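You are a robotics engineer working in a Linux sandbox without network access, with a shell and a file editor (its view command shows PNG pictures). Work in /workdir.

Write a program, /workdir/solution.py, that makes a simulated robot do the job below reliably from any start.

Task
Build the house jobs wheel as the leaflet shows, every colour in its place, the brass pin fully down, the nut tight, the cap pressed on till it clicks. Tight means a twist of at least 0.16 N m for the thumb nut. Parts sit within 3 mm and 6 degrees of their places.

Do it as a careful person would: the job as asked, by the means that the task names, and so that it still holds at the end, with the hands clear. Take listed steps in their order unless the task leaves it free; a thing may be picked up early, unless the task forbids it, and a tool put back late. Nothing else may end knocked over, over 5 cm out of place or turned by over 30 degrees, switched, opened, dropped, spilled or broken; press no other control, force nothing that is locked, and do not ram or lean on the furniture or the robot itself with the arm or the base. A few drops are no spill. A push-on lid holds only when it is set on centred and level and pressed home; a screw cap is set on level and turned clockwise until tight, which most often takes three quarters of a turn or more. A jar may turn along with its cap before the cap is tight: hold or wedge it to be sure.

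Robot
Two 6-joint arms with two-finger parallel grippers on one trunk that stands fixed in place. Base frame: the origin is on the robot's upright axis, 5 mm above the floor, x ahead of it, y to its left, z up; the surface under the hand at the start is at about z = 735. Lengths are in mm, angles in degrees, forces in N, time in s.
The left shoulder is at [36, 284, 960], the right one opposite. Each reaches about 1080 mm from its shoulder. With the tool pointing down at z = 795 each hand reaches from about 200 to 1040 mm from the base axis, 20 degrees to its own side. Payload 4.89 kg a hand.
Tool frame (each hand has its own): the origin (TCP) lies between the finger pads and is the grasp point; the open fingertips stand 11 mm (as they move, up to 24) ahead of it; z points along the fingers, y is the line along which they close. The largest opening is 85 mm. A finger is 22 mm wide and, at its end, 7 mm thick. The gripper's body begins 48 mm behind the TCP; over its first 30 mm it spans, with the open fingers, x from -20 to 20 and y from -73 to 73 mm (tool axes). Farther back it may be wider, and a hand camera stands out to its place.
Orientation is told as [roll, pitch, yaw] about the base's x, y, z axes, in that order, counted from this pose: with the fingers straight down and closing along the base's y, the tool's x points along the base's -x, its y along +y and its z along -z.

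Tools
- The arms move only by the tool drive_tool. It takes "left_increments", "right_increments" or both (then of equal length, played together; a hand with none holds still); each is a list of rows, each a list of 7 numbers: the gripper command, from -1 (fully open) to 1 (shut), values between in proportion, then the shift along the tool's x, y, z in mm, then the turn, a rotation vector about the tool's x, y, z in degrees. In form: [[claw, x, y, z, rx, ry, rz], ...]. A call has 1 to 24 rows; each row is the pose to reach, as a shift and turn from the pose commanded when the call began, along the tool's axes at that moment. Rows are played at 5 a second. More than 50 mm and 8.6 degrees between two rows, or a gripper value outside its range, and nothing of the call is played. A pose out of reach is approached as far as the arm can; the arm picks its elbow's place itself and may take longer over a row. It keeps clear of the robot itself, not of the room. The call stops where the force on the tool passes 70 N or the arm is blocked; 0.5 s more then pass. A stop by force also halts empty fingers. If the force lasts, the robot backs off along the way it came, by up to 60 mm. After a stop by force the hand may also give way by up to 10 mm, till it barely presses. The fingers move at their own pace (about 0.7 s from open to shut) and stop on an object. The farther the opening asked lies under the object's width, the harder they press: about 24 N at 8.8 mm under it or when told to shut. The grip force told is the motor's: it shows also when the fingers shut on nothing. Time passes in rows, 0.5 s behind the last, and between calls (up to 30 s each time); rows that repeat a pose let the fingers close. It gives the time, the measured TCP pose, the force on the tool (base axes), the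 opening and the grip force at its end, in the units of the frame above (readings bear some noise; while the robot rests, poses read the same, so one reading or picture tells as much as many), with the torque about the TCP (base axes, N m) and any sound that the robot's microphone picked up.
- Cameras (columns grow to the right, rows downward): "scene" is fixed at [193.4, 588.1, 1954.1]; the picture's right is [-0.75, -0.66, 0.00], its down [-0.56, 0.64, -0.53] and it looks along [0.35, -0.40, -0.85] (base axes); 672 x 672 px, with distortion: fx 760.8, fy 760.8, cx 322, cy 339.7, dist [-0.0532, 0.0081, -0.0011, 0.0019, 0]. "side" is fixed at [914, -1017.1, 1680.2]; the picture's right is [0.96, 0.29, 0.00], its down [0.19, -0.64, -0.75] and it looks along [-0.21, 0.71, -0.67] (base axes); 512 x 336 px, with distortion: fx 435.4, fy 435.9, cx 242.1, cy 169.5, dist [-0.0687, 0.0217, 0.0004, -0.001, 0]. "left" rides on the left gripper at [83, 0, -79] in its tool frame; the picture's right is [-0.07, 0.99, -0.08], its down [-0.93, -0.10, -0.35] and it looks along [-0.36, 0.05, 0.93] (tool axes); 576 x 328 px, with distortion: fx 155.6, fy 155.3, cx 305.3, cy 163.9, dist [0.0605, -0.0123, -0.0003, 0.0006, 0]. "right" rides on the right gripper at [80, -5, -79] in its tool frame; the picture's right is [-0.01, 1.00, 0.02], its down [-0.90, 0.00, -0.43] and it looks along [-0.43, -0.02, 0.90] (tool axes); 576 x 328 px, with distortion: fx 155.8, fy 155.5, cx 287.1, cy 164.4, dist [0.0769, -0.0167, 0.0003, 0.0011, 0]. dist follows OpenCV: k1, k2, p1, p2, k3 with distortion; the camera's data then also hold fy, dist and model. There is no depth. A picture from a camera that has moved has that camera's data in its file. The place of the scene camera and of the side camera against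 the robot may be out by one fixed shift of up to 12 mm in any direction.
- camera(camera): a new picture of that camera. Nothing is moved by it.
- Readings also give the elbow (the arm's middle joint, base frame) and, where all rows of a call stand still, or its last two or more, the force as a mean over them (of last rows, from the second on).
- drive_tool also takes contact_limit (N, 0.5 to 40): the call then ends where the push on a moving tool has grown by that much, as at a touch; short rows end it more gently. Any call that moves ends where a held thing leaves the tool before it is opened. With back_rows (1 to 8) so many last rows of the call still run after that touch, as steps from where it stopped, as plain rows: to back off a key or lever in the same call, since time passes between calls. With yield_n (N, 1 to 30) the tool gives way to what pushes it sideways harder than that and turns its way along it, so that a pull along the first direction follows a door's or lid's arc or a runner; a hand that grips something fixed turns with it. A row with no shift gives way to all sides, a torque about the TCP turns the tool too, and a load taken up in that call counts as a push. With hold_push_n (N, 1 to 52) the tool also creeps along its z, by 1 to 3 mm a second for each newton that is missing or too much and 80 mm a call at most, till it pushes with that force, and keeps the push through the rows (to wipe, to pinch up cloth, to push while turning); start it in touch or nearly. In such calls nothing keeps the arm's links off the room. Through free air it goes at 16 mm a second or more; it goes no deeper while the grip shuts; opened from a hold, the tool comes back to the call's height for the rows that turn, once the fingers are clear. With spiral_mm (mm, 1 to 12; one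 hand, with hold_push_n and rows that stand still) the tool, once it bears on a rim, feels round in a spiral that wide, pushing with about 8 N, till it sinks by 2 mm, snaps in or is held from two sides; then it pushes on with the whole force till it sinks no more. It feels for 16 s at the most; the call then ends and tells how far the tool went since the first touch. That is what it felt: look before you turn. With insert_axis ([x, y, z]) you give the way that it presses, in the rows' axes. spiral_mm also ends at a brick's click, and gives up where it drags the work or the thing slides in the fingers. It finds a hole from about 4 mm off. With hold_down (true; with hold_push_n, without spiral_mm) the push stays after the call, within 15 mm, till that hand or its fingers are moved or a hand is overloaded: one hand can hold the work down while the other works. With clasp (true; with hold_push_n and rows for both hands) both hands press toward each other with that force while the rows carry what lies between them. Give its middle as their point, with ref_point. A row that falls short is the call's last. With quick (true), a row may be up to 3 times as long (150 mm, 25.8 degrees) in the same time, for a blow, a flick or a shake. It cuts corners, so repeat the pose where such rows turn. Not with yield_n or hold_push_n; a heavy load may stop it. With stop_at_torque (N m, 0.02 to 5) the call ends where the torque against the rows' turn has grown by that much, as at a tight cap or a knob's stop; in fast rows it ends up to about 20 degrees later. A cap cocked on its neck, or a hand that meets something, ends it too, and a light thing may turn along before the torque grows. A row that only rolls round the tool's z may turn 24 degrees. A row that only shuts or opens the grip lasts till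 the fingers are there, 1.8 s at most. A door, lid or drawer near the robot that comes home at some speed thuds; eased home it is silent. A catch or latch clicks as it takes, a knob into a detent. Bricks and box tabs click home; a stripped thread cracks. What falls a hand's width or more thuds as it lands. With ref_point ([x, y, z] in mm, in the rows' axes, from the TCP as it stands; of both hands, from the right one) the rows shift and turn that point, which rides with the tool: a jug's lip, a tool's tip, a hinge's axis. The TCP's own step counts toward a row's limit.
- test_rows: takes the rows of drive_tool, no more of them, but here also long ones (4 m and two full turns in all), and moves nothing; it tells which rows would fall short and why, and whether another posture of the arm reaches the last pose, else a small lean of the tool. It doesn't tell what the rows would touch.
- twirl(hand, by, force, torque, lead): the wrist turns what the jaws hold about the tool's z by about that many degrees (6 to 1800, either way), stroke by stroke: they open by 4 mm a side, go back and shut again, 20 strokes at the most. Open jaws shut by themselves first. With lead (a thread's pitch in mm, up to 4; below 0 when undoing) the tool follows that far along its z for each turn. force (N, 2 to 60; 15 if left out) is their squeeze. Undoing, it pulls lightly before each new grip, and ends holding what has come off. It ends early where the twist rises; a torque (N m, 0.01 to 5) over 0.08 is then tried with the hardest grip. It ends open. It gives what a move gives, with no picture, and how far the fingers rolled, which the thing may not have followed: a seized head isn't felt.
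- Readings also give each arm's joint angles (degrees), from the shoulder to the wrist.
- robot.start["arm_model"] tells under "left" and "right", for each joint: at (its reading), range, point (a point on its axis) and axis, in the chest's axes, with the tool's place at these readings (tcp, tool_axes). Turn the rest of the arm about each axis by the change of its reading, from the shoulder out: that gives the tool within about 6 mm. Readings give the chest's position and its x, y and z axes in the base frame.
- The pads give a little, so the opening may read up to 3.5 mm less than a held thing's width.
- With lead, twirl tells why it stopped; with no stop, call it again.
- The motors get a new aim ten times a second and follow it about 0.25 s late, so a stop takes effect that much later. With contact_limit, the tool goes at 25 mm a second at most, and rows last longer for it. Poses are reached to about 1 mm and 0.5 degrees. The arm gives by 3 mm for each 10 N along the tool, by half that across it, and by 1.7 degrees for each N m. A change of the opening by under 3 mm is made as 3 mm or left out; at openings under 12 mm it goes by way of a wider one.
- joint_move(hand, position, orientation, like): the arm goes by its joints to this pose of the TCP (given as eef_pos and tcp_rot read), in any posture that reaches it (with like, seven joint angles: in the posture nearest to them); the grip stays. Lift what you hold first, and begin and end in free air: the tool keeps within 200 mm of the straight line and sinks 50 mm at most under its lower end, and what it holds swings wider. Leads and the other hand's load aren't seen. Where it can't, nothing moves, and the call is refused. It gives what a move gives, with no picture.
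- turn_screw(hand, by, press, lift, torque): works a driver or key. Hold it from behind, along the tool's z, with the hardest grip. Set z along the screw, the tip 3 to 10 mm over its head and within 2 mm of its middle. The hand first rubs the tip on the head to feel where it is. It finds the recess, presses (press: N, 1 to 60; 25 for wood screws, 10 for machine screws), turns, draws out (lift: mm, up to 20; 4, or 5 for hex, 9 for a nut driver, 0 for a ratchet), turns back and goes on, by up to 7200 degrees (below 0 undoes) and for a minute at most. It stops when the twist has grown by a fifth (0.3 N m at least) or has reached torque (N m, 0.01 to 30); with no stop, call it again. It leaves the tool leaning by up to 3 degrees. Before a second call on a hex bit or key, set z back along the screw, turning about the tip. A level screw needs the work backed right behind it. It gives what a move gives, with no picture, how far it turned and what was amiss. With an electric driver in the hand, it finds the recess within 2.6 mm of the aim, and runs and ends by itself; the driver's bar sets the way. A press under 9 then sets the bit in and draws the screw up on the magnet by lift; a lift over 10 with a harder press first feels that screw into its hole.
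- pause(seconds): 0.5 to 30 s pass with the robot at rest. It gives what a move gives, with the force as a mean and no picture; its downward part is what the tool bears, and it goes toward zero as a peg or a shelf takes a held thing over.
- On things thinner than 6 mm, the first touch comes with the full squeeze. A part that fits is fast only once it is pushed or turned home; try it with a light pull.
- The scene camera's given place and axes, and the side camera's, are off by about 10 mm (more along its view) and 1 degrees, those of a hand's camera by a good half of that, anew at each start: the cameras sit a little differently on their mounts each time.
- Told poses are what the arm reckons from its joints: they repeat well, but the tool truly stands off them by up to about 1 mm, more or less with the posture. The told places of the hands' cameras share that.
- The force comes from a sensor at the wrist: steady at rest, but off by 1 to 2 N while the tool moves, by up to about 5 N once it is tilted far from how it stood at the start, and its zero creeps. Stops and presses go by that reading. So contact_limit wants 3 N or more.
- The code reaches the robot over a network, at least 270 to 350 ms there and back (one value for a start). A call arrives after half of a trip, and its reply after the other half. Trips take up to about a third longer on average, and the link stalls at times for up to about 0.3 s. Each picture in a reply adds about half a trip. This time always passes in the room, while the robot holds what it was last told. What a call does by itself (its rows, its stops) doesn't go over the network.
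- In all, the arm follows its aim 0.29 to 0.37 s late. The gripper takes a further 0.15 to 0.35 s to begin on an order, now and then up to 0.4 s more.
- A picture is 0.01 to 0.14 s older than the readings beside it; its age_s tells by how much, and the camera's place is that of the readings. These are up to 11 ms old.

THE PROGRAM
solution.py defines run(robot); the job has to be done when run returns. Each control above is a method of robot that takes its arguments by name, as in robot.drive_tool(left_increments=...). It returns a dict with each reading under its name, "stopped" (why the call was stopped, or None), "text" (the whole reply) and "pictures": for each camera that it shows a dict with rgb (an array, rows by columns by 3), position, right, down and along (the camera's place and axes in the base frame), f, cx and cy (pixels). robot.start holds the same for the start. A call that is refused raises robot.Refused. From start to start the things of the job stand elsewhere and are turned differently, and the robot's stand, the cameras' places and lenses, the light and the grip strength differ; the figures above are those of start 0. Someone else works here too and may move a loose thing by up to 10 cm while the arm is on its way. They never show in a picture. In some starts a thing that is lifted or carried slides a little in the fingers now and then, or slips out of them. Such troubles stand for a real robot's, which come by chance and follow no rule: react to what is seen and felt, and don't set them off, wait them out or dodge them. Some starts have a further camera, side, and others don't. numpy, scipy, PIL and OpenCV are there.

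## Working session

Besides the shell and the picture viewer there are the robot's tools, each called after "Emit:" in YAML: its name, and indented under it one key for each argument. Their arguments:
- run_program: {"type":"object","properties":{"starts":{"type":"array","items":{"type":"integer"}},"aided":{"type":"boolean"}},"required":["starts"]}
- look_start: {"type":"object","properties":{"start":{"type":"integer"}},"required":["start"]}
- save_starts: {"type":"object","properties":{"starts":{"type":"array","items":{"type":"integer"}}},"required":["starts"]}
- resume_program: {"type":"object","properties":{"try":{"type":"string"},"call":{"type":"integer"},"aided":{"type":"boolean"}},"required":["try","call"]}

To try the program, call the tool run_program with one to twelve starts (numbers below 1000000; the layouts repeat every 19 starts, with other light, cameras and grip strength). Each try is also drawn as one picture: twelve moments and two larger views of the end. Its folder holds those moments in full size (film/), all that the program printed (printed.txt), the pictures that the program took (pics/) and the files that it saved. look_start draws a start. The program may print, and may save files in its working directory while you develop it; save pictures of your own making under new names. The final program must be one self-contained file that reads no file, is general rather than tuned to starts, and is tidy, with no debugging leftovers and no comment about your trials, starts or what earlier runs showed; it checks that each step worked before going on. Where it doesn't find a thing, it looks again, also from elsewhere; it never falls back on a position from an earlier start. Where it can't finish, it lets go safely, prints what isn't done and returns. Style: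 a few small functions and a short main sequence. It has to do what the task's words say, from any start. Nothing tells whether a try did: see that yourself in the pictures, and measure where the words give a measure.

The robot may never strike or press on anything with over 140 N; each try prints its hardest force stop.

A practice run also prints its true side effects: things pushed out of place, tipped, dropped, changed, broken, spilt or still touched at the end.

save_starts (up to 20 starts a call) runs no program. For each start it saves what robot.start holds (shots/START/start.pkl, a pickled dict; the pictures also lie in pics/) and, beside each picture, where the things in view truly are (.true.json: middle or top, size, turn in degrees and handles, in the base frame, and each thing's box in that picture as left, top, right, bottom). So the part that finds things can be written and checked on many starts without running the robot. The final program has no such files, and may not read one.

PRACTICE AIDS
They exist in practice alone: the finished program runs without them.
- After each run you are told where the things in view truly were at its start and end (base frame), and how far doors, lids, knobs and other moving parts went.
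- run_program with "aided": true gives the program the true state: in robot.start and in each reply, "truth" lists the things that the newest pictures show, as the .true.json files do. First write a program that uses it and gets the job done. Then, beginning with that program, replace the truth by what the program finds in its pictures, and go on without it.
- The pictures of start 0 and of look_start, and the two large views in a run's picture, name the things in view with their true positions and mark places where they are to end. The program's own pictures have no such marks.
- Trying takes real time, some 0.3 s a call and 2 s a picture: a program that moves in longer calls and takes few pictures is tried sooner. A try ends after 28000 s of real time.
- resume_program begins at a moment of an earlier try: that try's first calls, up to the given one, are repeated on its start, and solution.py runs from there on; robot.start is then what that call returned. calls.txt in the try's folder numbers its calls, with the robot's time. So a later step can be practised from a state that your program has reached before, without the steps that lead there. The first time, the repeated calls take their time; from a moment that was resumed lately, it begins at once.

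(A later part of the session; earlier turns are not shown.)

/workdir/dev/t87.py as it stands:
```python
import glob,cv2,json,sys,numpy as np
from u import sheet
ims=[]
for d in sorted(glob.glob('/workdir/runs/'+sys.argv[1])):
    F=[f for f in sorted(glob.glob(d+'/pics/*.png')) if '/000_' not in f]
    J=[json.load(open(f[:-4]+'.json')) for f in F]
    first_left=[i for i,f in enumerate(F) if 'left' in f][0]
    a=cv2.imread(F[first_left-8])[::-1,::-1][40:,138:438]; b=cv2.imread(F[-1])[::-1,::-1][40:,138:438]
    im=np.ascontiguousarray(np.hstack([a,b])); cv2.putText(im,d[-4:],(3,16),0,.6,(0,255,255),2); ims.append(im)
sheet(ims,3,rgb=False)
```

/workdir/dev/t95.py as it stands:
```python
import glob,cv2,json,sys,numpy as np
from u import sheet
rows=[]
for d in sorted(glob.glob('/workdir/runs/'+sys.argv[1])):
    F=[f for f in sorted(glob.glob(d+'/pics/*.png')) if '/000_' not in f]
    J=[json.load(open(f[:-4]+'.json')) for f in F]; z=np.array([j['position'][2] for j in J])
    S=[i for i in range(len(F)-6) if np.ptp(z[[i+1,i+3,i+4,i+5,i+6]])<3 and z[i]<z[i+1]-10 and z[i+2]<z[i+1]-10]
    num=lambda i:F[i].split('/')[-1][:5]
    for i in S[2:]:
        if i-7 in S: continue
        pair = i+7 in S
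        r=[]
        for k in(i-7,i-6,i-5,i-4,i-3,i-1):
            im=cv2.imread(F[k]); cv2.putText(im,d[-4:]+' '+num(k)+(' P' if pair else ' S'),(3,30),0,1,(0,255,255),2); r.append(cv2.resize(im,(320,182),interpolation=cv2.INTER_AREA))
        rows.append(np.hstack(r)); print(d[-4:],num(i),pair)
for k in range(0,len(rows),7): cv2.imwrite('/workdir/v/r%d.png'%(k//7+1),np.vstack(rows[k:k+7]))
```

Emit:
run_program:
  starts: [5013,5014,5015,5016,5017,5018,5019,5020,5021,5022,5024,5043]

```text
start 5013: the program ran to its end; ended at 1025 s after 483 calls; force stops 0; side effects: none; picture: runs/043_start5013/film.png
truly, at the start (base frame, mm): jobs board middle [757.0, 41.0, 770.0], turned -88.0 degrees; dishes plate middle [968.0, 440.0, 738.0], turned 29.0 degrees; bins plate middle [621.0, 356.0, 738.0], turned -86.0 degrees; hob plate middle [774.0, 453.0, 738.0], turned -82.0 degrees; alarms plate middle [470.0, 198.0, 738.0], turned -101.0 degrees; spacer middle [1047.0, -236.0, 738.0], turned 5.0 degrees; rota wheel middle [824.0, -217.0, 744.0], turned -70.0 degrees; washer middle [888.0, -355.0, 736.0], turned -130.0 degrees; room peg middle [598.0, -394.0, 750.0], turned -25.0 degrees; room peg middle [579.0, -136.0, 750.0], turned -70.0 degrees; room peg middle [602.0, -261.0, 750.0], turned 127.0 degrees; room peg middle [810.0, -326.0, 750.0], turned 173.0 degrees; stop pin middle [824.0, -398.0, 752.0], turned -151.0 degrees; thumb nut middle [559.0, -342.0, 740.0], turned -179.0 degrees; end cap middle [1028.0, -185.0, 741.0], turned 94.0 degrees; peg holder middle [678.0, -242.0, 742.0], turned -84.0 degrees
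truly, at the end (base frame, mm): jobs board middle [757.0, 41.0, 770.0], turned -88.0 degrees; dishes plate middle [832.0, 44.0, 752.0], turned -88.0 degrees; bins plate middle [744.0, -50.0, 752.0], turned -179.0 degrees; hob plate middle [652.0, 38.0, 752.0], turned 92.0 degrees; alarms plate middle [740.0, 131.0, 752.0], turned 2.0 degrees; spacer middle [742.0, 41.0, 752.0], turned 39.0 degrees; rota wheel middle [742.0, 41.0, 767.0], turned -89.0 degrees; washer middle [742.0, 41.0, 780.0], turned -99.0 degrees; room peg middle [797.0, 42.0, 769.0], turned 6.0 degrees; room peg middle [744.0, -13.0, 769.0], turned -31.0 degrees; room peg middle [688.0, 40.0, 769.0], turned 158.0 degrees; room peg middle [741.0, 96.0, 769.0], turned -142.0 degrees; stop pin middle [768.0, 16.0, 758.0], turned -165.0 degrees; thumb nut middle [742.0, 41.0, 790.0], turned 42.0 degrees; end cap middle [742.0, 41.0, 806.0], turned 65.0 degrees; peg holder middle [678.0, -242.0, 742.0], turned -84.0 degrees

start 5014: the program ran to its end; ended at 991 s after 457 calls; force stops 0; side effects: none; picture: runs/043_start5014/film.png
truly, at the start (base frame, mm): jobs board middle [663.0, 20.0, 772.0], turned -98.0 degrees; dishes plate middle [665.0, 242.0, 742.0], turned -61.0 degrees; bins plate middle [929.0, 381.0, 742.0], turned -179.0 degrees; hob plate middle [765.0, 323.0, 742.0], turned -105.0 degrees; alarms plate middle [536.0, 383.0, 742.0], turned -77.0 degrees; spacer middle [476.0, -338.0, 742.0], turned 178.0 degrees; rota wheel middle [756.0, -212.0, 748.0], turned -138.0 degrees; washer middle [925.0, -287.0, 740.0], turned 71.0 degrees; room peg middle [701.0, -479.0, 753.0], turned 100.0 degrees; room peg middle [476.0, -290.0, 753.0], turned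 -22.0 degrees; room peg middle [870.0, -383.0, 753.0], turned 58.0 degrees; room peg middle [561.0, -358.0, 753.0], turned -21.0 degrees; stop pin middle [945.0, -370.0, 755.0], turned -117.0 degrees; thumb nut middle [973.0, -235.0, 744.0], turned 51.0 degrees; end cap middle [682.0, -435.0, 745.0], turned 173.0 degrees; peg holder middle [630.0, -297.0, 746.0], turned -51.0 degrees
truly, at the end (base frame, mm): jobs board middle [665.0, 19.0, 772.0], turned -98.0 degrees; dishes plate middle [735.0, 10.0, 755.0], turned -98.0 degrees; bins plate middle [639.0, -63.0, 755.0], turned 172.0 degrees; hob plate middle [567.0, 33.0, 755.0], turned 82.0 degrees; alarms plate middle [663.0, 105.0, 755.0], turned -8.0 degrees; spacer middle [652.0, 21.0, 755.0], turned 180.0 degrees; rota wheel middle [651.0, 21.0, 769.0], turned -99.0 degrees; washer middle [651.0, 21.0, 782.0], turned 89.0 degrees; room peg middle [703.0, 13.0, 771.0], turned 134.0 degrees; room peg middle [644.0, -30.0, 771.0], turned -101.0 degrees; room peg middle [601.0, 29.0, 771.0], turned 79.0 degrees; room peg middle [659.0, 72.0, 771.0], turned 33.0 degrees; stop pin middle [671.0, -6.0, 761.0], turned -174.0 degrees; thumb nut middle [651.0, 21.0, 791.0], turned 48.0 degrees; end cap middle [651.0, 21.0, 805.0], turned -149.0 degrees; peg holder middle [630.0, -297.0, 746.0], turned -51.0 degrees

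start 5015: the program ran to its end; ended at 911 s after 434 calls; force stops 0; side effects: none; picture: runs/043_start5015/film.png
truly, at the start (base frame, mm): jobs board middle [634.0, 95.0, 780.0], turned -101.0 degrees; dishes plate middle [697.0, 340.0, 749.0], turned -87.0 degrees; bins plate middle [421.0, 357.0, 749.0], turned 64.0 degrees; hob plate middle [545.0, 388.0, 749.0], turned 96.0 degrees; alarms plate middle [776.0, 367.0, 749.0], turned 80.0 degrees; spacer middle [741.0, -353.0, 749.0], turned -178.0 degrees; rota wheel middle [713.0, -205.0, 755.0], turned -72.0 degrees; washer middle [620.0, -348.0, 747.0], turned -135.0 degrees; room peg middle [392.0, -113.0, 761.0], turned 69.0 degrees; room peg middle [453.0, -276.0, 761.0], turned -78.0 degrees; room peg middle [595.0, -292.0, 761.0], turned -65.0 degrees; room peg middle [481.0, -166.0, 761.0], turned -43.0 degrees; stop pin middle [393.0, -2.0, 763.0], turned 118.0 degrees; thumb nut middle [622.0, -393.0, 752.0], turned 173.0 degrees; end cap middle [791.0, -274.0, 752.0], turned -134.0 degrees; peg holder middle [540.0, -213.0, 754.0], turned -91.0 degrees
truly, at the end (base frame, mm): jobs board middle [635.0, 95.0, 780.0], turned -101.0 degrees; dishes plate middle [705.0, 83.0, 762.0], turned -100.0 degrees; bins plate middle [605.0, 14.0, 762.0], turned 169.0 degrees; hob plate middle [537.0, 114.0, 762.0], turned 80.0 degrees; alarms plate middle [636.0, 182.0, 762.0], turned -11.0 degrees; spacer middle [621.0, 98.0, 762.0], turned -145.0 degrees; rota wheel middle [621.0, 98.0, 777.0], turned -10.0 degrees; washer middle [621.0, 98.0, 789.0], turned -33.0 degrees; room peg middle [673.0, 89.0, 779.0], turned 80.0 degrees; room peg middle [612.0, 47.0, 779.0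], turned -43.0 degrees; room peg middle [570.0, 107.0, 779.0], turned -29.0 degrees; room peg middle [630.0, 150.0, 779.0], turned -21.0 degrees; stop pin middle [640.0, 70.0, 768.0], turned 33.0 degrees; thumb nut middle [621.0, 98.0, 799.0], turned -99.0 degrees; end cap middle [621.0, 98.0, 813.0], turned -100.0 degrees; peg holder middle [540.0, -213.0, 754.0], turned -91.0 degrees

start 5016: the program ran to its end; ended at 1206 s after 541 calls; force stops 0; side effects: none; picture: runs/043_start5016/film.png
truly, at the start (base frame, mm): jobs board middle [678.0, 77.0, 770.0], turned -93.0 degrees; dishes plate middle [443.0, 299.0, 739.0], turned -14.0 degrees; bins plate middle [707.0, 303.0, 739.0], turned 90.0 degrees; hob plate middle [606.0, 319.0, 739.0], turned -57.0 degrees; alarms plate middle [846.0, 365.0, 739.0], turned 82.0 degrees; spacer middle [799.0, -405.0, 739.0], turned -133.0 degrees; rota wheel middle [731.0, -204.0, 745.0], turned -67.0 degrees; washer middle [412.0, -228.0, 737.0], turned -10.0 degrees; room peg middle [738.0, -440.0, 751.0], turned 155.0 degrees; room peg middle [808.0, -320.0, 751.0], turned 13.0 degrees; room peg middle [512.0, -233.0, 751.0], turned -98.0 degrees; room peg middle [472.0, -53.0, 751.0], turned 7.0 degrees; stop pin middle [751.0, -341.0, 753.0], turned -9.0 degrees; thumb nut middle [570.0, -451.0, 741.0], turned -104.0 degrees; end cap middle [917.0, -342.0, 742.0], turned 11.0 degrees; peg holder middle [602.0, -276.0, 743.0], turned -74.0 degrees
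truly, at the end (base frame, mm): jobs board middle [678.0, 78.0, 770.0], turned -93.0 degrees; dishes plate middle [750.0, 75.0, 752.0], turned -93.0 degrees; bins plate middle [659.0, -7.0, 752.0], turned 177.0 degrees; hob plate middle [577.0, 84.0, 752.0], turned 87.0 degrees; alarms plate middle [668.0, 166.0, 752.0], turned -3.0 degrees; spacer middle [664.0, 79.0, 752.0], turned -86.0 degrees; rota wheel middle [664.0, 79.0, 767.0], turned -3.0 degrees; washer middle [663.0, 79.0, 780.0], turned 1.0 degrees; room peg middle [716.0, 76.0, 769.0], turned -165.0 degrees; room peg middle [661.0, 26.0, 769.0], turned 164.0 degrees; room peg middle [611.0, 82.0, 769.0], turned -71.0 degrees; room peg middle [666.0, 132.0, 769.0], turned 21.0 degrees; stop pin middle [686.0, 53.0, 758.0], turned -50.0 degrees; thumb nut middle [664.0, 79.0, 789.0], turned -147.0 degrees; end cap middle [664.0, 79.0, 804.0], turned 40.0 degrees; peg holder middle [602.0, -276.0, 743.0], turned -74.0 degrees

start 5017: the program ran to its end; ended at 1123 s after 523 calls; force stops 0; side effects: none; picture: runs/043_start5017/film.png
truly, at the start (base frame, mm): jobs board middle [672.0, 25.0, 778.0], turned 79.0 degrees; alarms plate middle [948.0, 396.0, 745.0], turned 66.0 degrees; bins plate middle [845.0, 274.0, 745.0], turned -82.0 degrees; hob plate middle [533.0, 273.0, 745.0], turned -173.0 degrees; dishes plate middle [745.0, 341.0, 745.0], turned -94.0 degrees; spacer middle [917.0, -254.0, 745.0], turned 147.0 degrees; rota wheel middle [786.0, -226.0, 752.0], turned -65.0 degrees; washer middle [593.0, -422.0, 743.0], turned -163.0 degrees; room peg middle [1018.0, -299.0, 758.0], turned -178.0 degrees; room peg middle [906.0, -363.0, 758.0], turned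 99.0 degrees; room peg middle [519.0, -352.0, 758.0], turned -174.0 degrees; room peg middle [727.0, -409.0, 758.0], turned 62.0 degrees; stop pin middle [527.0, -206.0, 760.0], turned -43.0 degrees; thumb nut middle [784.0, -433.0, 748.0], turned -110.0 degrees; end cap middle [788.0, -342.0, 748.0], turned -145.0 degrees; peg holder middle [624.0, -269.0, 750.0], turned -97.0 degrees
truly, at the end (base frame, mm): jobs board middle [672.0, 26.0, 778.0], turned 79.0 degrees; alarms plate middle [595.0, 40.0, 759.0], turned 79.0 degrees; bins plate middle [703.0, 114.0, 759.0], turned -11.0 degrees; hob plate middle [778.0, 6.0, 759.0], turned -101.0 degrees; dishes plate middle [669.0, -69.0, 759.0], turned 170.0 degrees; spacer middle [686.0, 22.0, 759.0], turned 178.0 degrees; rota wheel middle [687.0, 22.0, 775.0], turned -11.0 degrees; washer middle [687.0, 23.0, 789.0], turned 172.0 degrees; room peg middle [631.0, 33.0, 777.0], turned -143.0 degrees; room peg middle [697.0, 78.0, 777.0], turned 137.0 degrees; room peg middle [743.0, 11.0, 777.0], turned -155.0 degrees; room peg middle [676.0, -33.0, 777.0], turned 108.0 degrees; stop pin middle [667.0, 53.0, 766.0], turned 95.0 degrees; thumb nut middle [687.0, 23.0, 799.0], turned 34.0 degrees; end cap middle [687.0, 23.0, 815.0], turned -112.0 degrees; peg holder middle [624.0, -269.0, 750.0], turned -97.0 degrees

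start 5018: the program ran to its end; ended at 956 s after 444 calls; force stops 0; side effects: none; picture: runs/043_start5018/film.png
truly, at the start (base frame, mm): jobs board middle [685.0, -27.0, 779.0], turned -77.0 degrees; dishes plate middle [734.0, 252.0, 747.0], turned -84.0 degrees; bins plate middle [622.0, 220.0, 747.0], turned -92.0 degrees; hob plate middle [838.0, 328.0, 747.0], turned -97.0 degrees; alarms plate middle [449.0, 108.0, 747.0], turned -167.0 degrees; spacer middle [899.0, -393.0, 747.0], turned -82.0 degrees; rota wheel middle [772.0, -303.0, 753.0], turned -80.0 degrees; washer middle [682.0, -474.0, 745.0], turned -169.0 degrees; room peg middle [417.0, -285.0, 759.0], turned 11.0 degrees; room peg middle [415.0, -97.0, 759.0], turned 173.0 degrees; room peg middle [811.0, -412.0, 759.0], turned 17.0 degrees; room peg middle [767.0, -465.0, 759.0], turned 161.0 degrees; stop pin middle [644.0, -368.0, 761.0], turned -29.0 degrees; thumb nut middle [450.0, -153.0, 750.0], turned 129.0 degrees; end cap middle [633.0, -278.0, 750.0], turned -48.0 degrees; peg holder middle [529.0, -354.0, 751.0], turned -89.0 degrees
truly, at the end (base frame, mm): jobs board middle [685.0, -25.0, 779.0], turned -77.0 degrees; dishes plate middle [757.0, -9.0, 761.0], turned -77.0 degrees; bins plate middle [690.0, -114.0, 761.0], turned -167.0 degrees; hob plate middle [584.0, -48.0, 761.0], turned 103.0 degrees; alarms plate middle [651.0, 58.0, 761.0], turned 13.0 degrees; spacer middle [671.0, -27.0, 761.0], turned -54.0 degrees; rota wheel middle [671.0, -27.0, 776.0], turned -77.0 degrees; washer middle [671.0, -28.0, 789.0], turned -133.0 degrees; room peg middle [724.0, -16.0, 778.0], turned 39.0 degrees; room peg middle [683.0, -80.0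, 778.0], turned -161.0 degrees; room peg middle [618.0, -39.0, 778.0], turned 59.0 degrees; room peg middle [659.0, 26.0, 778.0], turned -125.0 degrees; stop pin middle [700.0, -46.0, 767.0], turned -38.0 degrees; thumb nut middle [671.0, -28.0, 799.0], turned 102.0 degrees; end cap middle [671.0, -28.0, 814.0], turned -36.0 degrees; peg holder middle [529.0, -354.0, 751.0], turned -89.0 degrees

start 5019: the program ran to its end; ended at 982 s after 442 calls; force stops 0; side effects: none; picture: runs/043_start5019/film.png
truly, at the start (base frame, mm): jobs board middle [690.0, 123.0, 767.0], turned -74.0 degrees; alarms plate middle [835.0, 411.0, 735.0], turned -97.0 degrees; bins plate middle [632.0, 398.0, 735.0], turned 77.0 degrees; hob plate middle [743.0, 392.0, 735.0], turned 93.0 degrees; dishes plate middle [481.0, 497.0, 735.0], turned -178.0 degrees; spacer middle [514.0, -135.0, 735.0], turned -180.0 degrees; rota wheel middle [790.0, -108.0, 741.0], turned -78.0 degrees; washer middle [911.0, -335.0, 733.0], turned 25.0 degrees; room peg middle [783.0, -270.0, 747.0], turned 171.0 degrees; room peg middle [552.0, -340.0, 747.0], turned 45.0 degrees; room peg middle [662.0, -67.0, 747.0], turned -106.0 degrees; room peg middle [835.0, -275.0, 747.0], turned -66.0 degrees; stop pin middle [949.0, -161.0, 749.0], turned 3.0 degrees; thumb nut middle [668.0, -380.0, 737.0], turned -15.0 degrees; end cap middle [1034.0, -201.0, 738.0], turned 43.0 degrees; peg holder middle [619.0, -211.0, 739.0], turned -82.0 degrees
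truly, at the end (base frame, mm): jobs board middle [691.0, 123.0, 767.0], turned -74.0 degrees; alarms plate middle [764.0, 144.0, 748.0], turned -74.0 degrees; bins plate middle [701.0, 32.0, 748.0], turned -164.0 degrees; hob plate middle [590.0, 94.0, 748.0], turned 106.0 degrees; dishes plate middle [651.0, 207.0, 748.0], turned 16.0 degrees; spacer middle [677.0, 119.0, 748.0], turned -149.0 degrees; rota wheel middle [677.0, 120.0, 764.0], turned -74.0 degrees; washer middle [677.0, 119.0, 777.0], turned 54.0 degrees; room peg middle [730.0, 135.0, 766.0], turned -157.0 degrees; room peg middle [693.0, 67.0, 766.0], turned 105.0 degrees; room peg middle [624.0, 104.0, 766.0], turned -90.0 degrees; room peg middle [661.0, 173.0, 766.0], turned -5.0 degrees; stop pin middle [708.0, 102.0, 755.0], turned 61.0 degrees; thumb nut middle [676.0, 119.0, 787.0], turned -56.0 degrees; end cap middle [676.0, 119.0, 802.0], turned 73.0 degrees; peg holder middle [619.0, -211.0, 739.0], turned -82.0 degrees

start 5020: the program ran to its end; ended at 950 s after 433 calls; force stops 0; side effects: none; picture: runs/043_start5020/film.png
truly, at the start (base frame, mm): jobs board middle [663.0, 57.0, 784.0], turned -104.0 degrees; alarms plate middle [752.0, 381.0, 752.0], turned 81.0 degrees; bins plate middle [906.0, 368.0, 752.0], turned 10.0 degrees; hob plate middle [504.0, 311.0, 752.0], turned -91.0 degrees; dishes plate middle [632.0, 353.0, 752.0], turned 75.0 degrees; spacer middle [748.0, -476.0, 752.0], turned 109.0 degrees; rota wheel middle [703.0, -197.0, 758.0], turned -95.0 degrees; washer middle [639.0, -303.0, 750.0], turned -176.0 degrees; room peg middle [452.0, -40.0, 764.0], turned 44.0 degrees; room peg middle [853.0, -355.0, 764.0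], turned -174.0 degrees; room peg middle [432.0, -296.0, 764.0], turned 21.0 degrees; room peg middle [781.0, -318.0, 764.0], turned 106.0 degrees; stop pin middle [902.0, -330.0, 766.0], turned -127.0 degrees; thumb nut middle [989.0, -246.0, 755.0], turned -1.0 degrees; end cap middle [715.0, -318.0, 755.0], turned 125.0 degrees; peg holder middle [532.0, -222.0, 757.0], turned -102.0 degrees
truly, at the end (base frame, mm): jobs board middle [663.0, 56.0, 784.0], turned -103.0 degrees; alarms plate middle [735.0, 40.0, 766.0], turned -103.0 degrees; bins plate middle [629.0, -26.0, 766.0], turned 167.0 degrees; hob plate middle [564.0, 81.0, 766.0], turned 77.0 degrees; dishes plate middle [670.0, 145.0, 766.0], turned -13.0 degrees; spacer middle [650.0, 60.0, 766.0], turned 157.0 degrees; rota wheel middle [649.0, 60.0, 781.0], turned -103.0 degrees; washer middle [649.0, 60.0, 794.0], turned -143.0 degrees; room peg middle [702.0, 48.0, 783.0], turned 45.0 degrees; room peg middle [638.0, 8.0, 783.0], turned -144.0 degrees; room peg middle [597.0, 72.0, 783.0], turned 54.0 degrees; room peg middle [662.0, 113.0, 783.0], turned 138.0 degrees; stop pin middle [667.0, 31.0, 772.0], turned -171.0 degrees; thumb nut middle [649.0, 60.0, 803.0], turned -105.0 degrees; end cap middle [649.0, 60.0, 818.0], turned 155.0 degrees; peg holder middle [532.0, -222.0, 757.0], turned -102.0 degrees

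start 5021: the program ran to its end; ended at 996 s after 465 calls; force stops 0; side effects: none; picture: runs/043_start5021/film.png
truly, at the start (base frame, mm): jobs board middle [655.0, 72.0, 772.0], turned -95.0 degrees; alarms plate middle [881.0, 325.0, 737.0], turned 6.0 degrees; bins plate middle [425.0, 413.0, 737.0], turned 53.0 degrees; hob plate middle [608.0, 355.0, 737.0], turned -86.0 degrees; dishes plate middle [693.0, 332.0, 737.0], turned -101.0 degrees; spacer middle [437.0, -363.0, 737.0], turned -22.0 degrees; rota wheel middle [739.0, -193.0, 744.0], turned -81.0 degrees; washer middle [690.0, -411.0, 735.0], turned 50.0 degrees; room peg middle [412.0, -184.0, 750.0], turned -46.0 degrees; room peg middle [726.0, -361.0, 750.0], turned -30.0 degrees; room peg middle [501.0, -296.0, 750.0], turned -102.0 degrees; room peg middle [608.0, -181.0, 750.0], turned 170.0 degrees; stop pin middle [530.0, -225.0, 752.0], turned -91.0 degrees; thumb nut middle [658.0, -309.0, 740.0], turned 75.0 degrees; end cap middle [935.0, -218.0, 740.0], turned 28.0 degrees; peg holder middle [562.0, -235.0, 742.0], turned -91.0 degrees
truly, at the end (base frame, mm): jobs board middle [654.0, 72.0, 772.0], turned -95.0 degrees; alarms plate middle [735.0, 66.0, 752.0], turned -94.0 degrees; bins plate middle [631.0, -23.0, 752.0], turned 175.0 degrees; hob plate middle [540.0, 81.0, 752.0], turned 85.0 degrees; dishes plate middle [646.0, 171.0, 752.0], turned -4.0 degrees; rota wheel middle [639.0, 74.0, 768.0], turned -95.0 degrees; washer middle [639.0, 74.0, 783.0], turned 89.0 degrees; room peg middle [698.0, 69.0, 771.0], turned -47.0 degrees; room peg middle [634.0, 15.0, 771.0], turned 8.0 degrees; room peg middle [580.0, 79.0, 771.0], turned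 -61.0 degrees; room peg middle [644.0, 134.0, 771.0], turned -135.0 degrees; stop pin middle [663.0, 44.0, 759.0], turned -111.0 degrees; thumb nut middle [638.0, 74.0, 793.0], turned -123.0 degrees; end cap middle [638.0, 74.0, 810.0], turned -37.0 degrees; peg holder middle [562.0, -235.0, 742.0], turned -91.0 degrees

start 5022: the program ran to its end; ended at 913 s after 428 calls; force stops 0; side effects: none; picture: runs/043_start5022/film.png
truly, at the start (base frame, mm): jobs board middle [657.0, -5.0, 773.0], turned -103.0 degrees; alarms plate middle [906.0, 279.0, 743.0], turned 135.0 degrees; bins plate middle [456.0, 271.0, 743.0], turned -73.0 degrees; hob plate middle [707.0, 280.0, 743.0], turned 103.0 degrees; dishes plate middle [547.0, 290.0, 743.0], turned 115.0 degrees; spacer middle [366.0, -208.0, 743.0], turned -41.0 degrees; rota wheel middle [753.0, -312.0, 749.0], turned 178.0 degrees; washer middle [462.0, -336.0, 741.0], turned 173.0 degrees; room peg middle [510.0, -217.0, 754.0], turned 144.0 degrees; room peg middle [654.0, -455.0, 754.0], turned -176.0 degrees; room peg middle [907.0, -319.0, 754.0], turned -174.0 degrees; room peg middle [449.0, 123.0, 754.0], turned 32.0 degrees; stop pin middle [614.0, -198.0, 756.0], turned 92.0 degrees; thumb nut middle [894.0, -429.0, 745.0], turned 101.0 degrees; end cap middle [414.0, -275.0, 745.0], turned 27.0 degrees; peg holder middle [599.0, -355.0, 747.0], turned -109.0 degrees
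truly, at the end (base frame, mm): jobs board middle [657.0, -5.0, 773.0], turned -103.0 degrees; alarms plate middle [728.0, -21.0, 756.0], turned -103.0 degrees; bins plate middle [625.0, -86.0, 756.0], turned 167.0 degrees; hob plate middle [559.0, 17.0, 756.0], turned 77.0 degrees; dishes plate middle [662.0, 82.0, 756.0], turned -13.0 degrees; spacer middle [644.0, -2.0, 756.0], turned -22.0 degrees; rota wheel middle [644.0, -1.0, 770.0], turned 167.0 degrees; washer middle [643.0, -1.0, 783.0], turned -157.0 degrees; room peg middle [695.0, -13.0, 772.0], turned 146.0 degrees; room peg middle [632.0, -52.0, 772.0], turned -131.0 degrees; room peg middle [593.0, 10.0, 773.0], turned -140.0 degrees; room peg middle [655.0, 50.0, 772.0], turned 22.0 degrees; stop pin middle [662.0, -30.0, 762.0], turned 59.0 degrees; thumb nut middle [643.0, -2.0, 792.0], turned 106.0 degrees; end cap middle [643.0, -2.0, 807.0], turned 59.0 degrees; peg holder middle [599.0, -355.0, 747.0], turned -109.0 degrees

start 5024: the program ran to its end; ended at 986 s after 483 calls; force stops 0; side effects: none; picture: runs/043_start5024/film.png
truly, at the start (base frame, mm): jobs board middle [807.0, 54.0, 779.0], turned -90.0 degrees; alarms plate middle [992.0, 337.0, 747.0], turned -91.0 degrees; bins plate middle [899.0, 279.0, 747.0], turned -76.0 degrees; hob plate middle [742.0, 348.0, 747.0], turned -66.0 degrees; dishes plate middle [588.0, 300.0, 747.0], turned 22.0 degrees; spacer middle [1032.0, -382.0, 747.0], turned -100.0 degrees; rota wheel middle [878.0, -231.0, 753.0], turned -83.0 degrees; washer middle [858.0, -435.0, 745.0], turned -50.0 degrees; room peg middle [714.0, -395.0, 759.0], turned -143.0 degrees; room peg middle [656.0, -357.0, 759.0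], turned 23.0 degrees; room peg middle [795.0, -128.0, 759.0], turned -90.0 degrees; room peg middle [586.0, 112.0, 759.0], turned -50.0 degrees; stop pin middle [939.0, -378.0, 761.0], turned 176.0 degrees; thumb nut middle [817.0, -348.0, 750.0], turned 113.0 degrees; end cap middle [787.0, -457.0, 750.0], turned -143.0 degrees; peg holder middle [714.0, -241.0, 752.0], turned -90.0 degrees
truly, at the end (base frame, mm): jobs board middle [807.0, 54.0, 779.0], turned -90.0 degrees; alarms plate middle [880.0, 55.0, 761.0], turned -90.0 degrees; bins plate middle [791.0, -33.0, 761.0], turned 180.0 degrees; hob plate middle [705.0, 55.0, 761.0], turned 90.0 degrees; dishes plate middle [792.0, 142.0, 761.0], turned 0.0 degrees; spacer middle [792.0, 55.0, 761.0], turned -72.0 degrees; rota wheel middle [792.0, 55.0, 776.0], turned -90.0 degrees; washer middle [792.0, 55.0, 788.0], turned -4.0 degrees; room peg middle [846.0, 55.0, 778.0], turned -98.0 degrees; room peg middle [792.0, 1.0, 777.0], turned 65.0 degrees; room peg middle [739.0, 55.0, 778.0], turned -76.0 degrees; room peg middle [792.0, 108.0, 777.0], turned -80.0 degrees; stop pin middle [817.0, 30.0, 767.0], turned 133.0 degrees; thumb nut middle [792.0, 54.0, 798.0], turned 140.0 degrees; end cap middle [792.0, 54.0, 813.0], turned -113.0 degrees

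start 5043: the program ran to its end; ended at 940 s after 432 calls; force stops 0; side effects: none; picture: runs/043_start5043/film.png
truly, at the start (base frame, mm): jobs board middle [807.0, 54.0, 779.0], turned -90.0 degrees; alarms plate middle [992.0, 337.0, 747.0], turned -91.0 degrees; bins plate middle [899.0, 279.0, 747.0], turned -76.0 degrees; hob plate middle [742.0, 348.0, 747.0], turned -66.0 degrees; dishes plate middle [588.0, 300.0, 747.0], turned 22.0 degrees; spacer middle [1032.0, -382.0, 747.0], turned -100.0 degrees; rota wheel middle [878.0, -231.0, 753.0], turned -83.0 degrees; washer middle [858.0, -435.0, 745.0], turned -50.0 degrees; room peg middle [714.0, -395.0, 759.0], turned -143.0 degrees; room peg middle [656.0, -357.0, 759.0], turned 23.0 degrees; room peg middle [795.0, -128.0, 759.0], turned -90.0 degrees; room peg middle [586.0, 112.0, 759.0], turned -50.0 degrees; stop pin middle [939.0, -378.0, 761.0], turned 176.0 degrees; thumb nut middle [817.0, -348.0, 750.0], turned 113.0 degrees; end cap middle [787.0, -457.0, 750.0], turned -143.0 degrees; peg holder middle [714.0, -241.0, 752.0], turned -90.0 degrees
truly, at the end (base frame, mm): jobs board middle [806.0, 55.0, 779.0], turned -90.0 degrees; alarms plate middle [880.0, 55.0, 761.0], turned -90.0 degrees; bins plate middle [792.0, -32.0, 761.0], turned 180.0 degrees; hob plate middle [705.0, 55.0, 761.0], turned 90.0 degrees; dishes plate middle [792.0, 142.0, 761.0], turned 0.0 degrees; spacer middle [792.0, 56.0, 761.0], turned -70.0 degrees; rota wheel middle [792.0, 56.0, 776.0], turned -91.0 degrees; washer middle [792.0, 55.0, 788.0], turned -4.0 degrees; room peg middle [846.0, 55.0, 778.0], turned -101.0 degrees; room peg middle [792.0, 2.0, 777.0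], turned 67.0 degrees; room peg middle [739.0, 56.0, 778.0], turned -76.0 degrees; room peg middle [793.0, 109.0, 777.0], turned -79.0 degrees; stop pin middle [816.0, 31.0, 767.0], turned 132.0 degrees; thumb nut middle [792.0, 55.0, 798.0], turned 140.0 degrees; end cap middle [792.0, 55.0, 813.0], turned -97.0 degrees
```

```bash
cd /workdir; cmp solution.py dev/final_e.py && echo same; cd dev; wc -c ../runs/043*/printed.txt; python t87.py '043*'; python t95.py '043*'
```

```text
same
0 ../runs/043_start5013/printed.txt
0 ../runs/043_start5014/printed.txt
0 ../runs/043_start5015/printed.txt
0 ../runs/043_start5016/printed.txt
0 ../runs/043_start5017/printed.txt
0 ../runs/043_start5018/printed.txt
0 ../runs/043_start5019/printed.txt
0 ../runs/043_start5020/printed.txt
0 ../runs/043_start5021/printed.txt
0 ../runs/043_start5022/printed.txt
0 ../runs/043_start5024/printed.txt
0 ../runs/043_start5043/printed.txt
0 total
5013 136_l True
5016 486_r True
5016 535_l True
5017 112_l True
5017 188_l True
5021 191_l True
5024 141_l True
```

View /workdir/v/a.png

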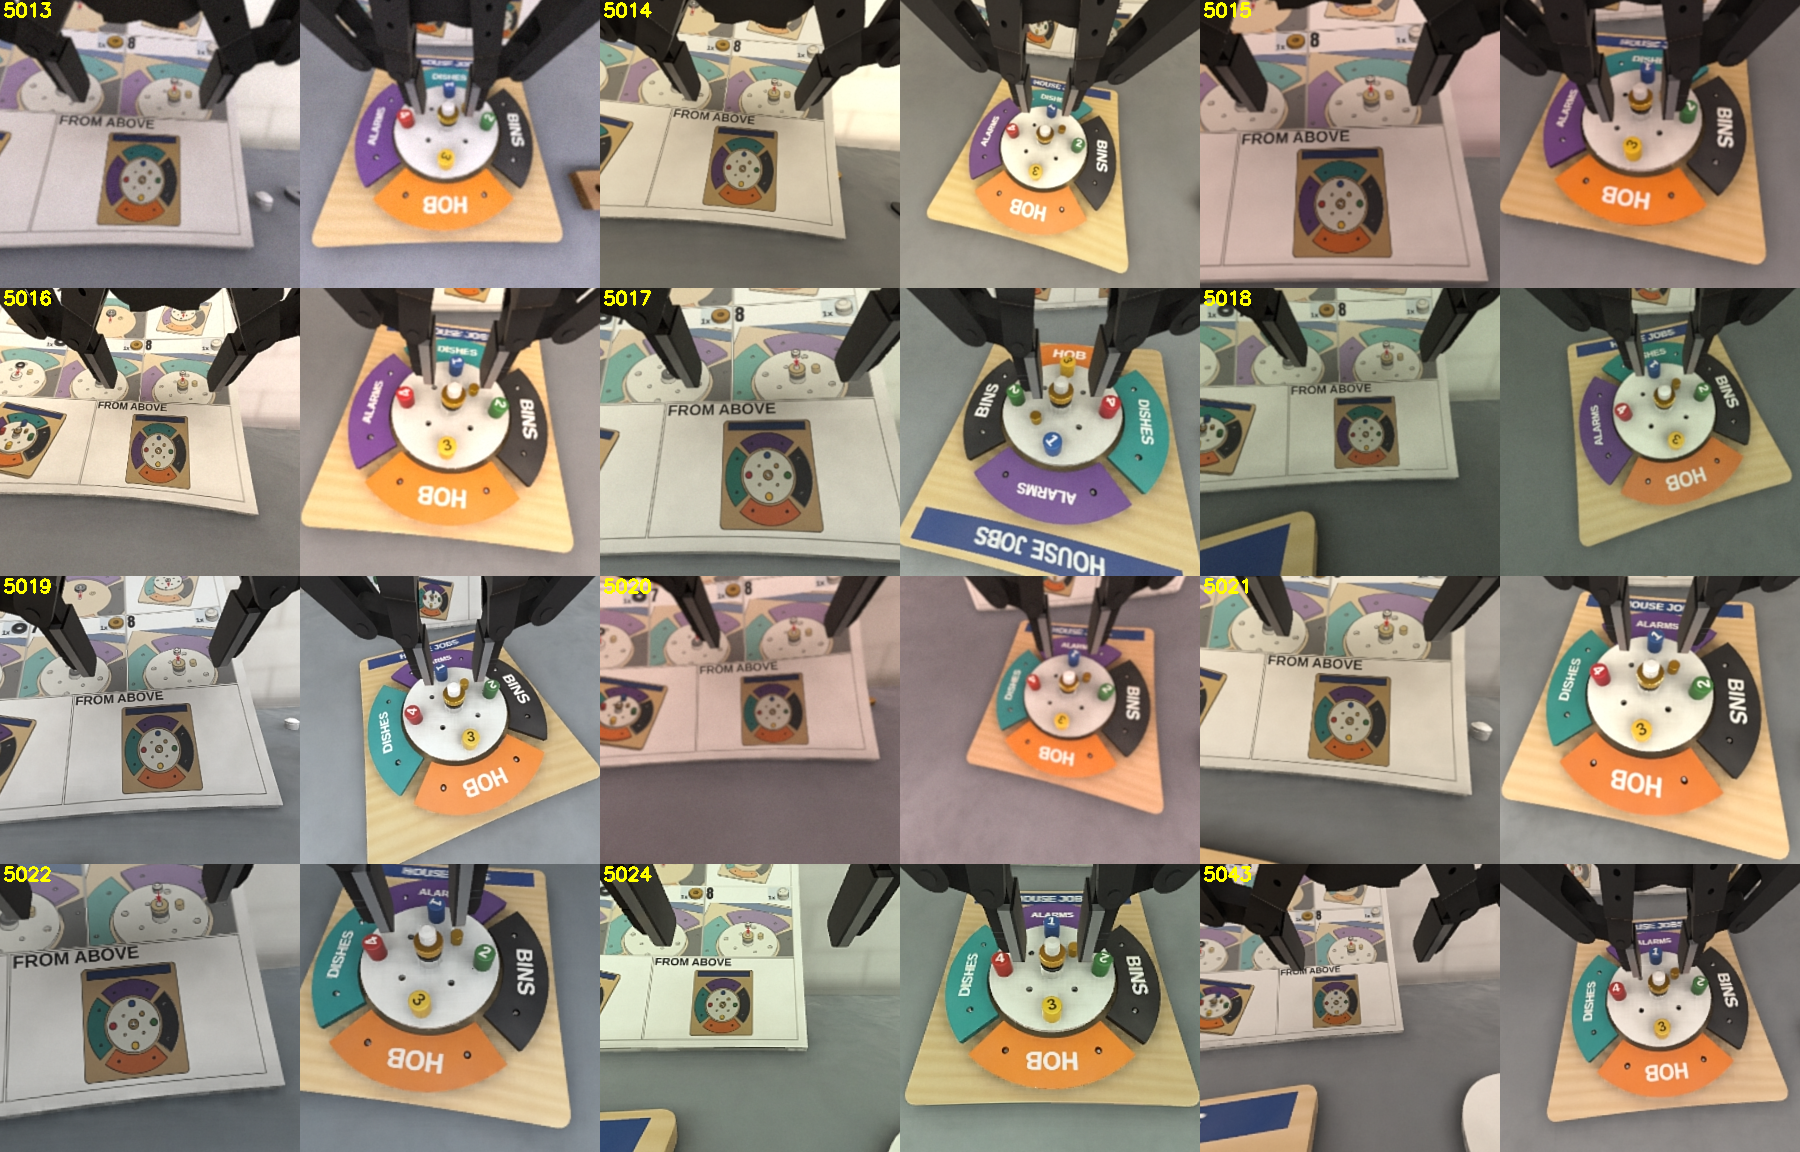

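View /workdir/v/r1.png

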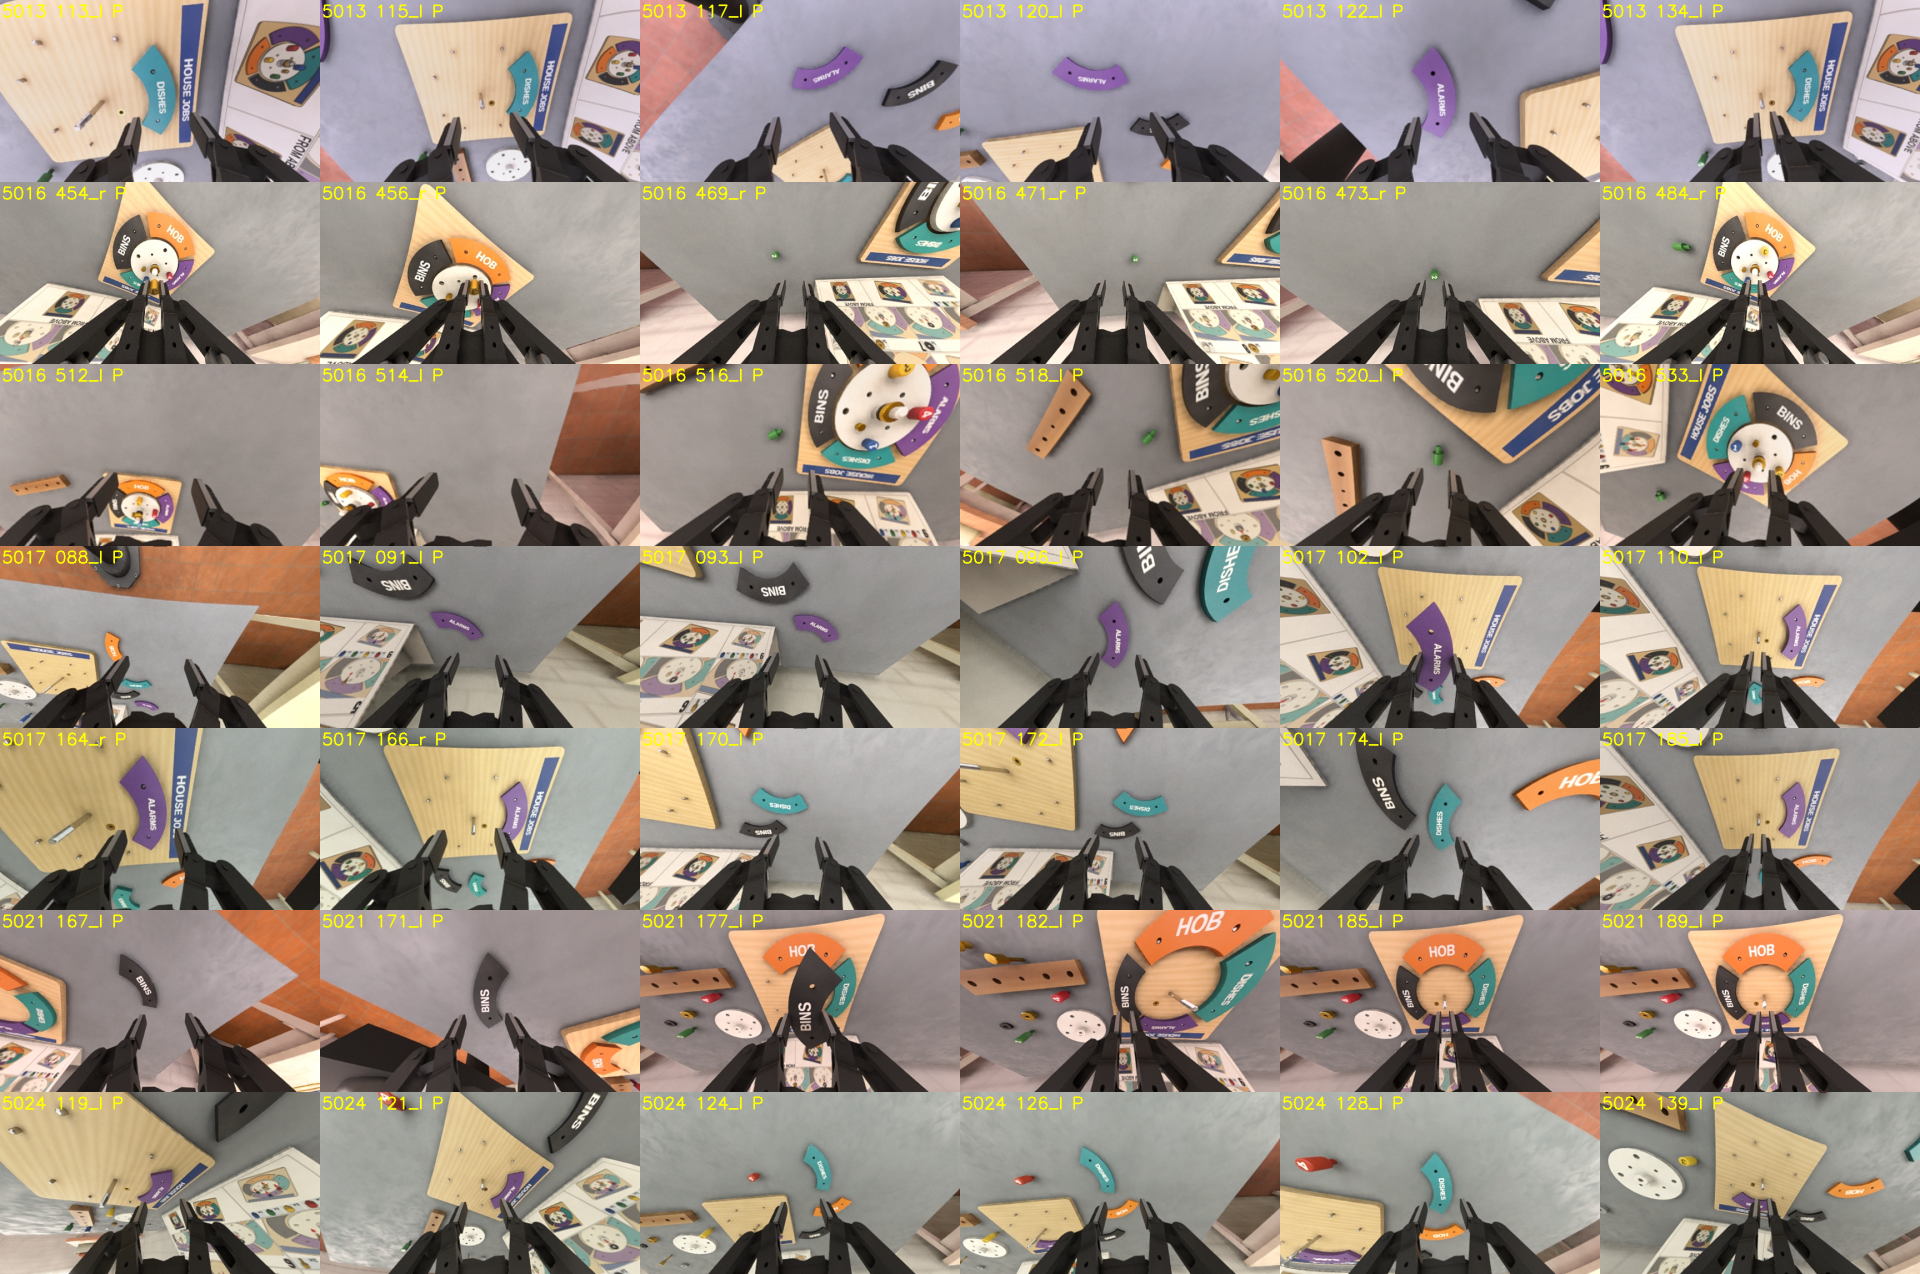

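```bash
cd /workdir/dev; cat t95.py; cat t87.py; ls -la ../v/r1.png ../v/r2.png; ls ../runs/043_start5016
```

```text
import glob,cv2,json,sys,numpy as np
from u import sheet
rows=[]
for d in sorted(glob.glob('/workdir/runs/'+sys.argv[1])):
    F=[f for f in sorted(glob.glob(d+'/pics/*.png')) if '/000_' not in f]
    J=[json.load(open(f[:-4]+'.json')) for f in F]; z=np.array([j['position'][2] for j in J])
    S=[i for i in range(len(F)-6) if np.ptp(z[[i+1,i+3,i+4,i+5,i+6]])<3 and z[i]<z[i+1]-10 and z[i+2]<z[i+1]-10]
    num=lambda i:F[i].split('/')[-1][:5]
    for i in S[2:]:
        if i-7 in S: continue
        pair = i+7 in S
        r=[]
        for k in(i-7,i-6,i-5,i-4,i-3,i-1):
            im=cv2.imread(F[k]); cv2.putText(im,d[-4:]+' '+num(k)+(' P' if pair else ' S'),(3,30),0,1,(0,255,255),2); r.append(cv2.resize(im,(320,182),interpolation=cv2.INTER_AREA))
        rows.append(np.hstack(r)); print(d[-4:],num(i),pair)
for k in range(0,len(rows),7): cv2.imwrite('/workdir/v/r%d.png'%(k//7+1),np.vstack(rows[k:k+7]))
import glob,cv2,json,sys,numpy as np
from u import sheet
ims=[]
for d in sorted(glob.glob('/workdir/runs/'+sys.argv[1])):
    F=[f for f in sorted(glob.glob(d+'/pics/*.png')) if '/000_' not in f]
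    J=[json.load(open(f[:-4]+'.json')) for f in F]
    first_left=[i for i,f in enumerate(F) if 'left' in f][0]
    a=cv2.imread(F[first_left-8])[::-1,::-1][40:,138:438]; b=cv2.imread(F[-1])[::-1,::-1][40:,138:438]
    im=np.ascontiguousarray(np.hstack([a,b])); cv2.putText(im,d[-4:],(3,16),0,.6,(0,255,255),2); ims.append(im)
sheet(ims,3,rgb=False)
-rw-r--r-- 1 agent agent 3706686 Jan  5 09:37 ../v/r1.png
-rw-r--r-- 1 agent agent 2123597 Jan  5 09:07 ../v/r2.png
calls.txt
film
film.png
pics
printed.txt
solution.py
```

```bash
cd /workdir/runs; sed -n 98,116p 043_start5017/calls.txt | cut -c1-220; echo; sed -n 174,194p 043_start5021/calls.txt | cut -c1-220; echo; wc -l 043*/calls.txt 039*/calls.txt; cd ../dev; python t95.py '039*'
```

```text
98 196.0 s camera
99 198.4 s drive_tool
100 198.8 s camera
101 202.1 s drive_tool
102 202.4 s camera
103 204.4 s drive_tool
104 208.5 s drive_tool
105 208.9 s camera
106 211.7 s drive_tool
107 212.0 s camera
108 214.4 s drive_tool
109 214.8 s camera
110 217.3 s drive_tool
111 217.7 s camera
112 220.5 s drive_tool
113 220.9 s camera
114 223.3 s drive_tool
115 223.7 s camera
116 226.8 s drive_tool

174 340.6 s camera
175 343.3 s drive_tool
176 343.6 s camera
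177 346.0 s drive_tool
178 346.3 s camera
179 348.7 s drive_tool
180 349.0 s camera
181 351.8 s drive_tool
182 352.1 s camera
183 354.4 s drive_tool
184 354.7 s camera
185 357.8 s drive_tool
186 358.1 s camera
187 363.5 s drive_tool
188 363.9 s camera
189 366.2 s drive_tool
190 366.5 s camera
191 369.8 s drive_tool
192 370.1 s camera
193 371.7 s drive_tool
194 375.1 s drive_tool

   483 043_start5013/calls.txt
   457 043_start5014/calls.txt
   434 043_start5015/calls.txt
   541 043_start5016/calls.txt
   523 043_start5017/calls.txt
   444 043_start5018/calls.txt
   442 043_start5019/calls.txt
   433 043_start5020/calls.txt
   465 043_start5021/calls.txt
   428 043_start5022/calls.txt
   483 043_start5024/calls.txt
   432 043_start5043/calls.txt
   484 039_start4014/calls.txt
  6049 total
4014 376_r True
```

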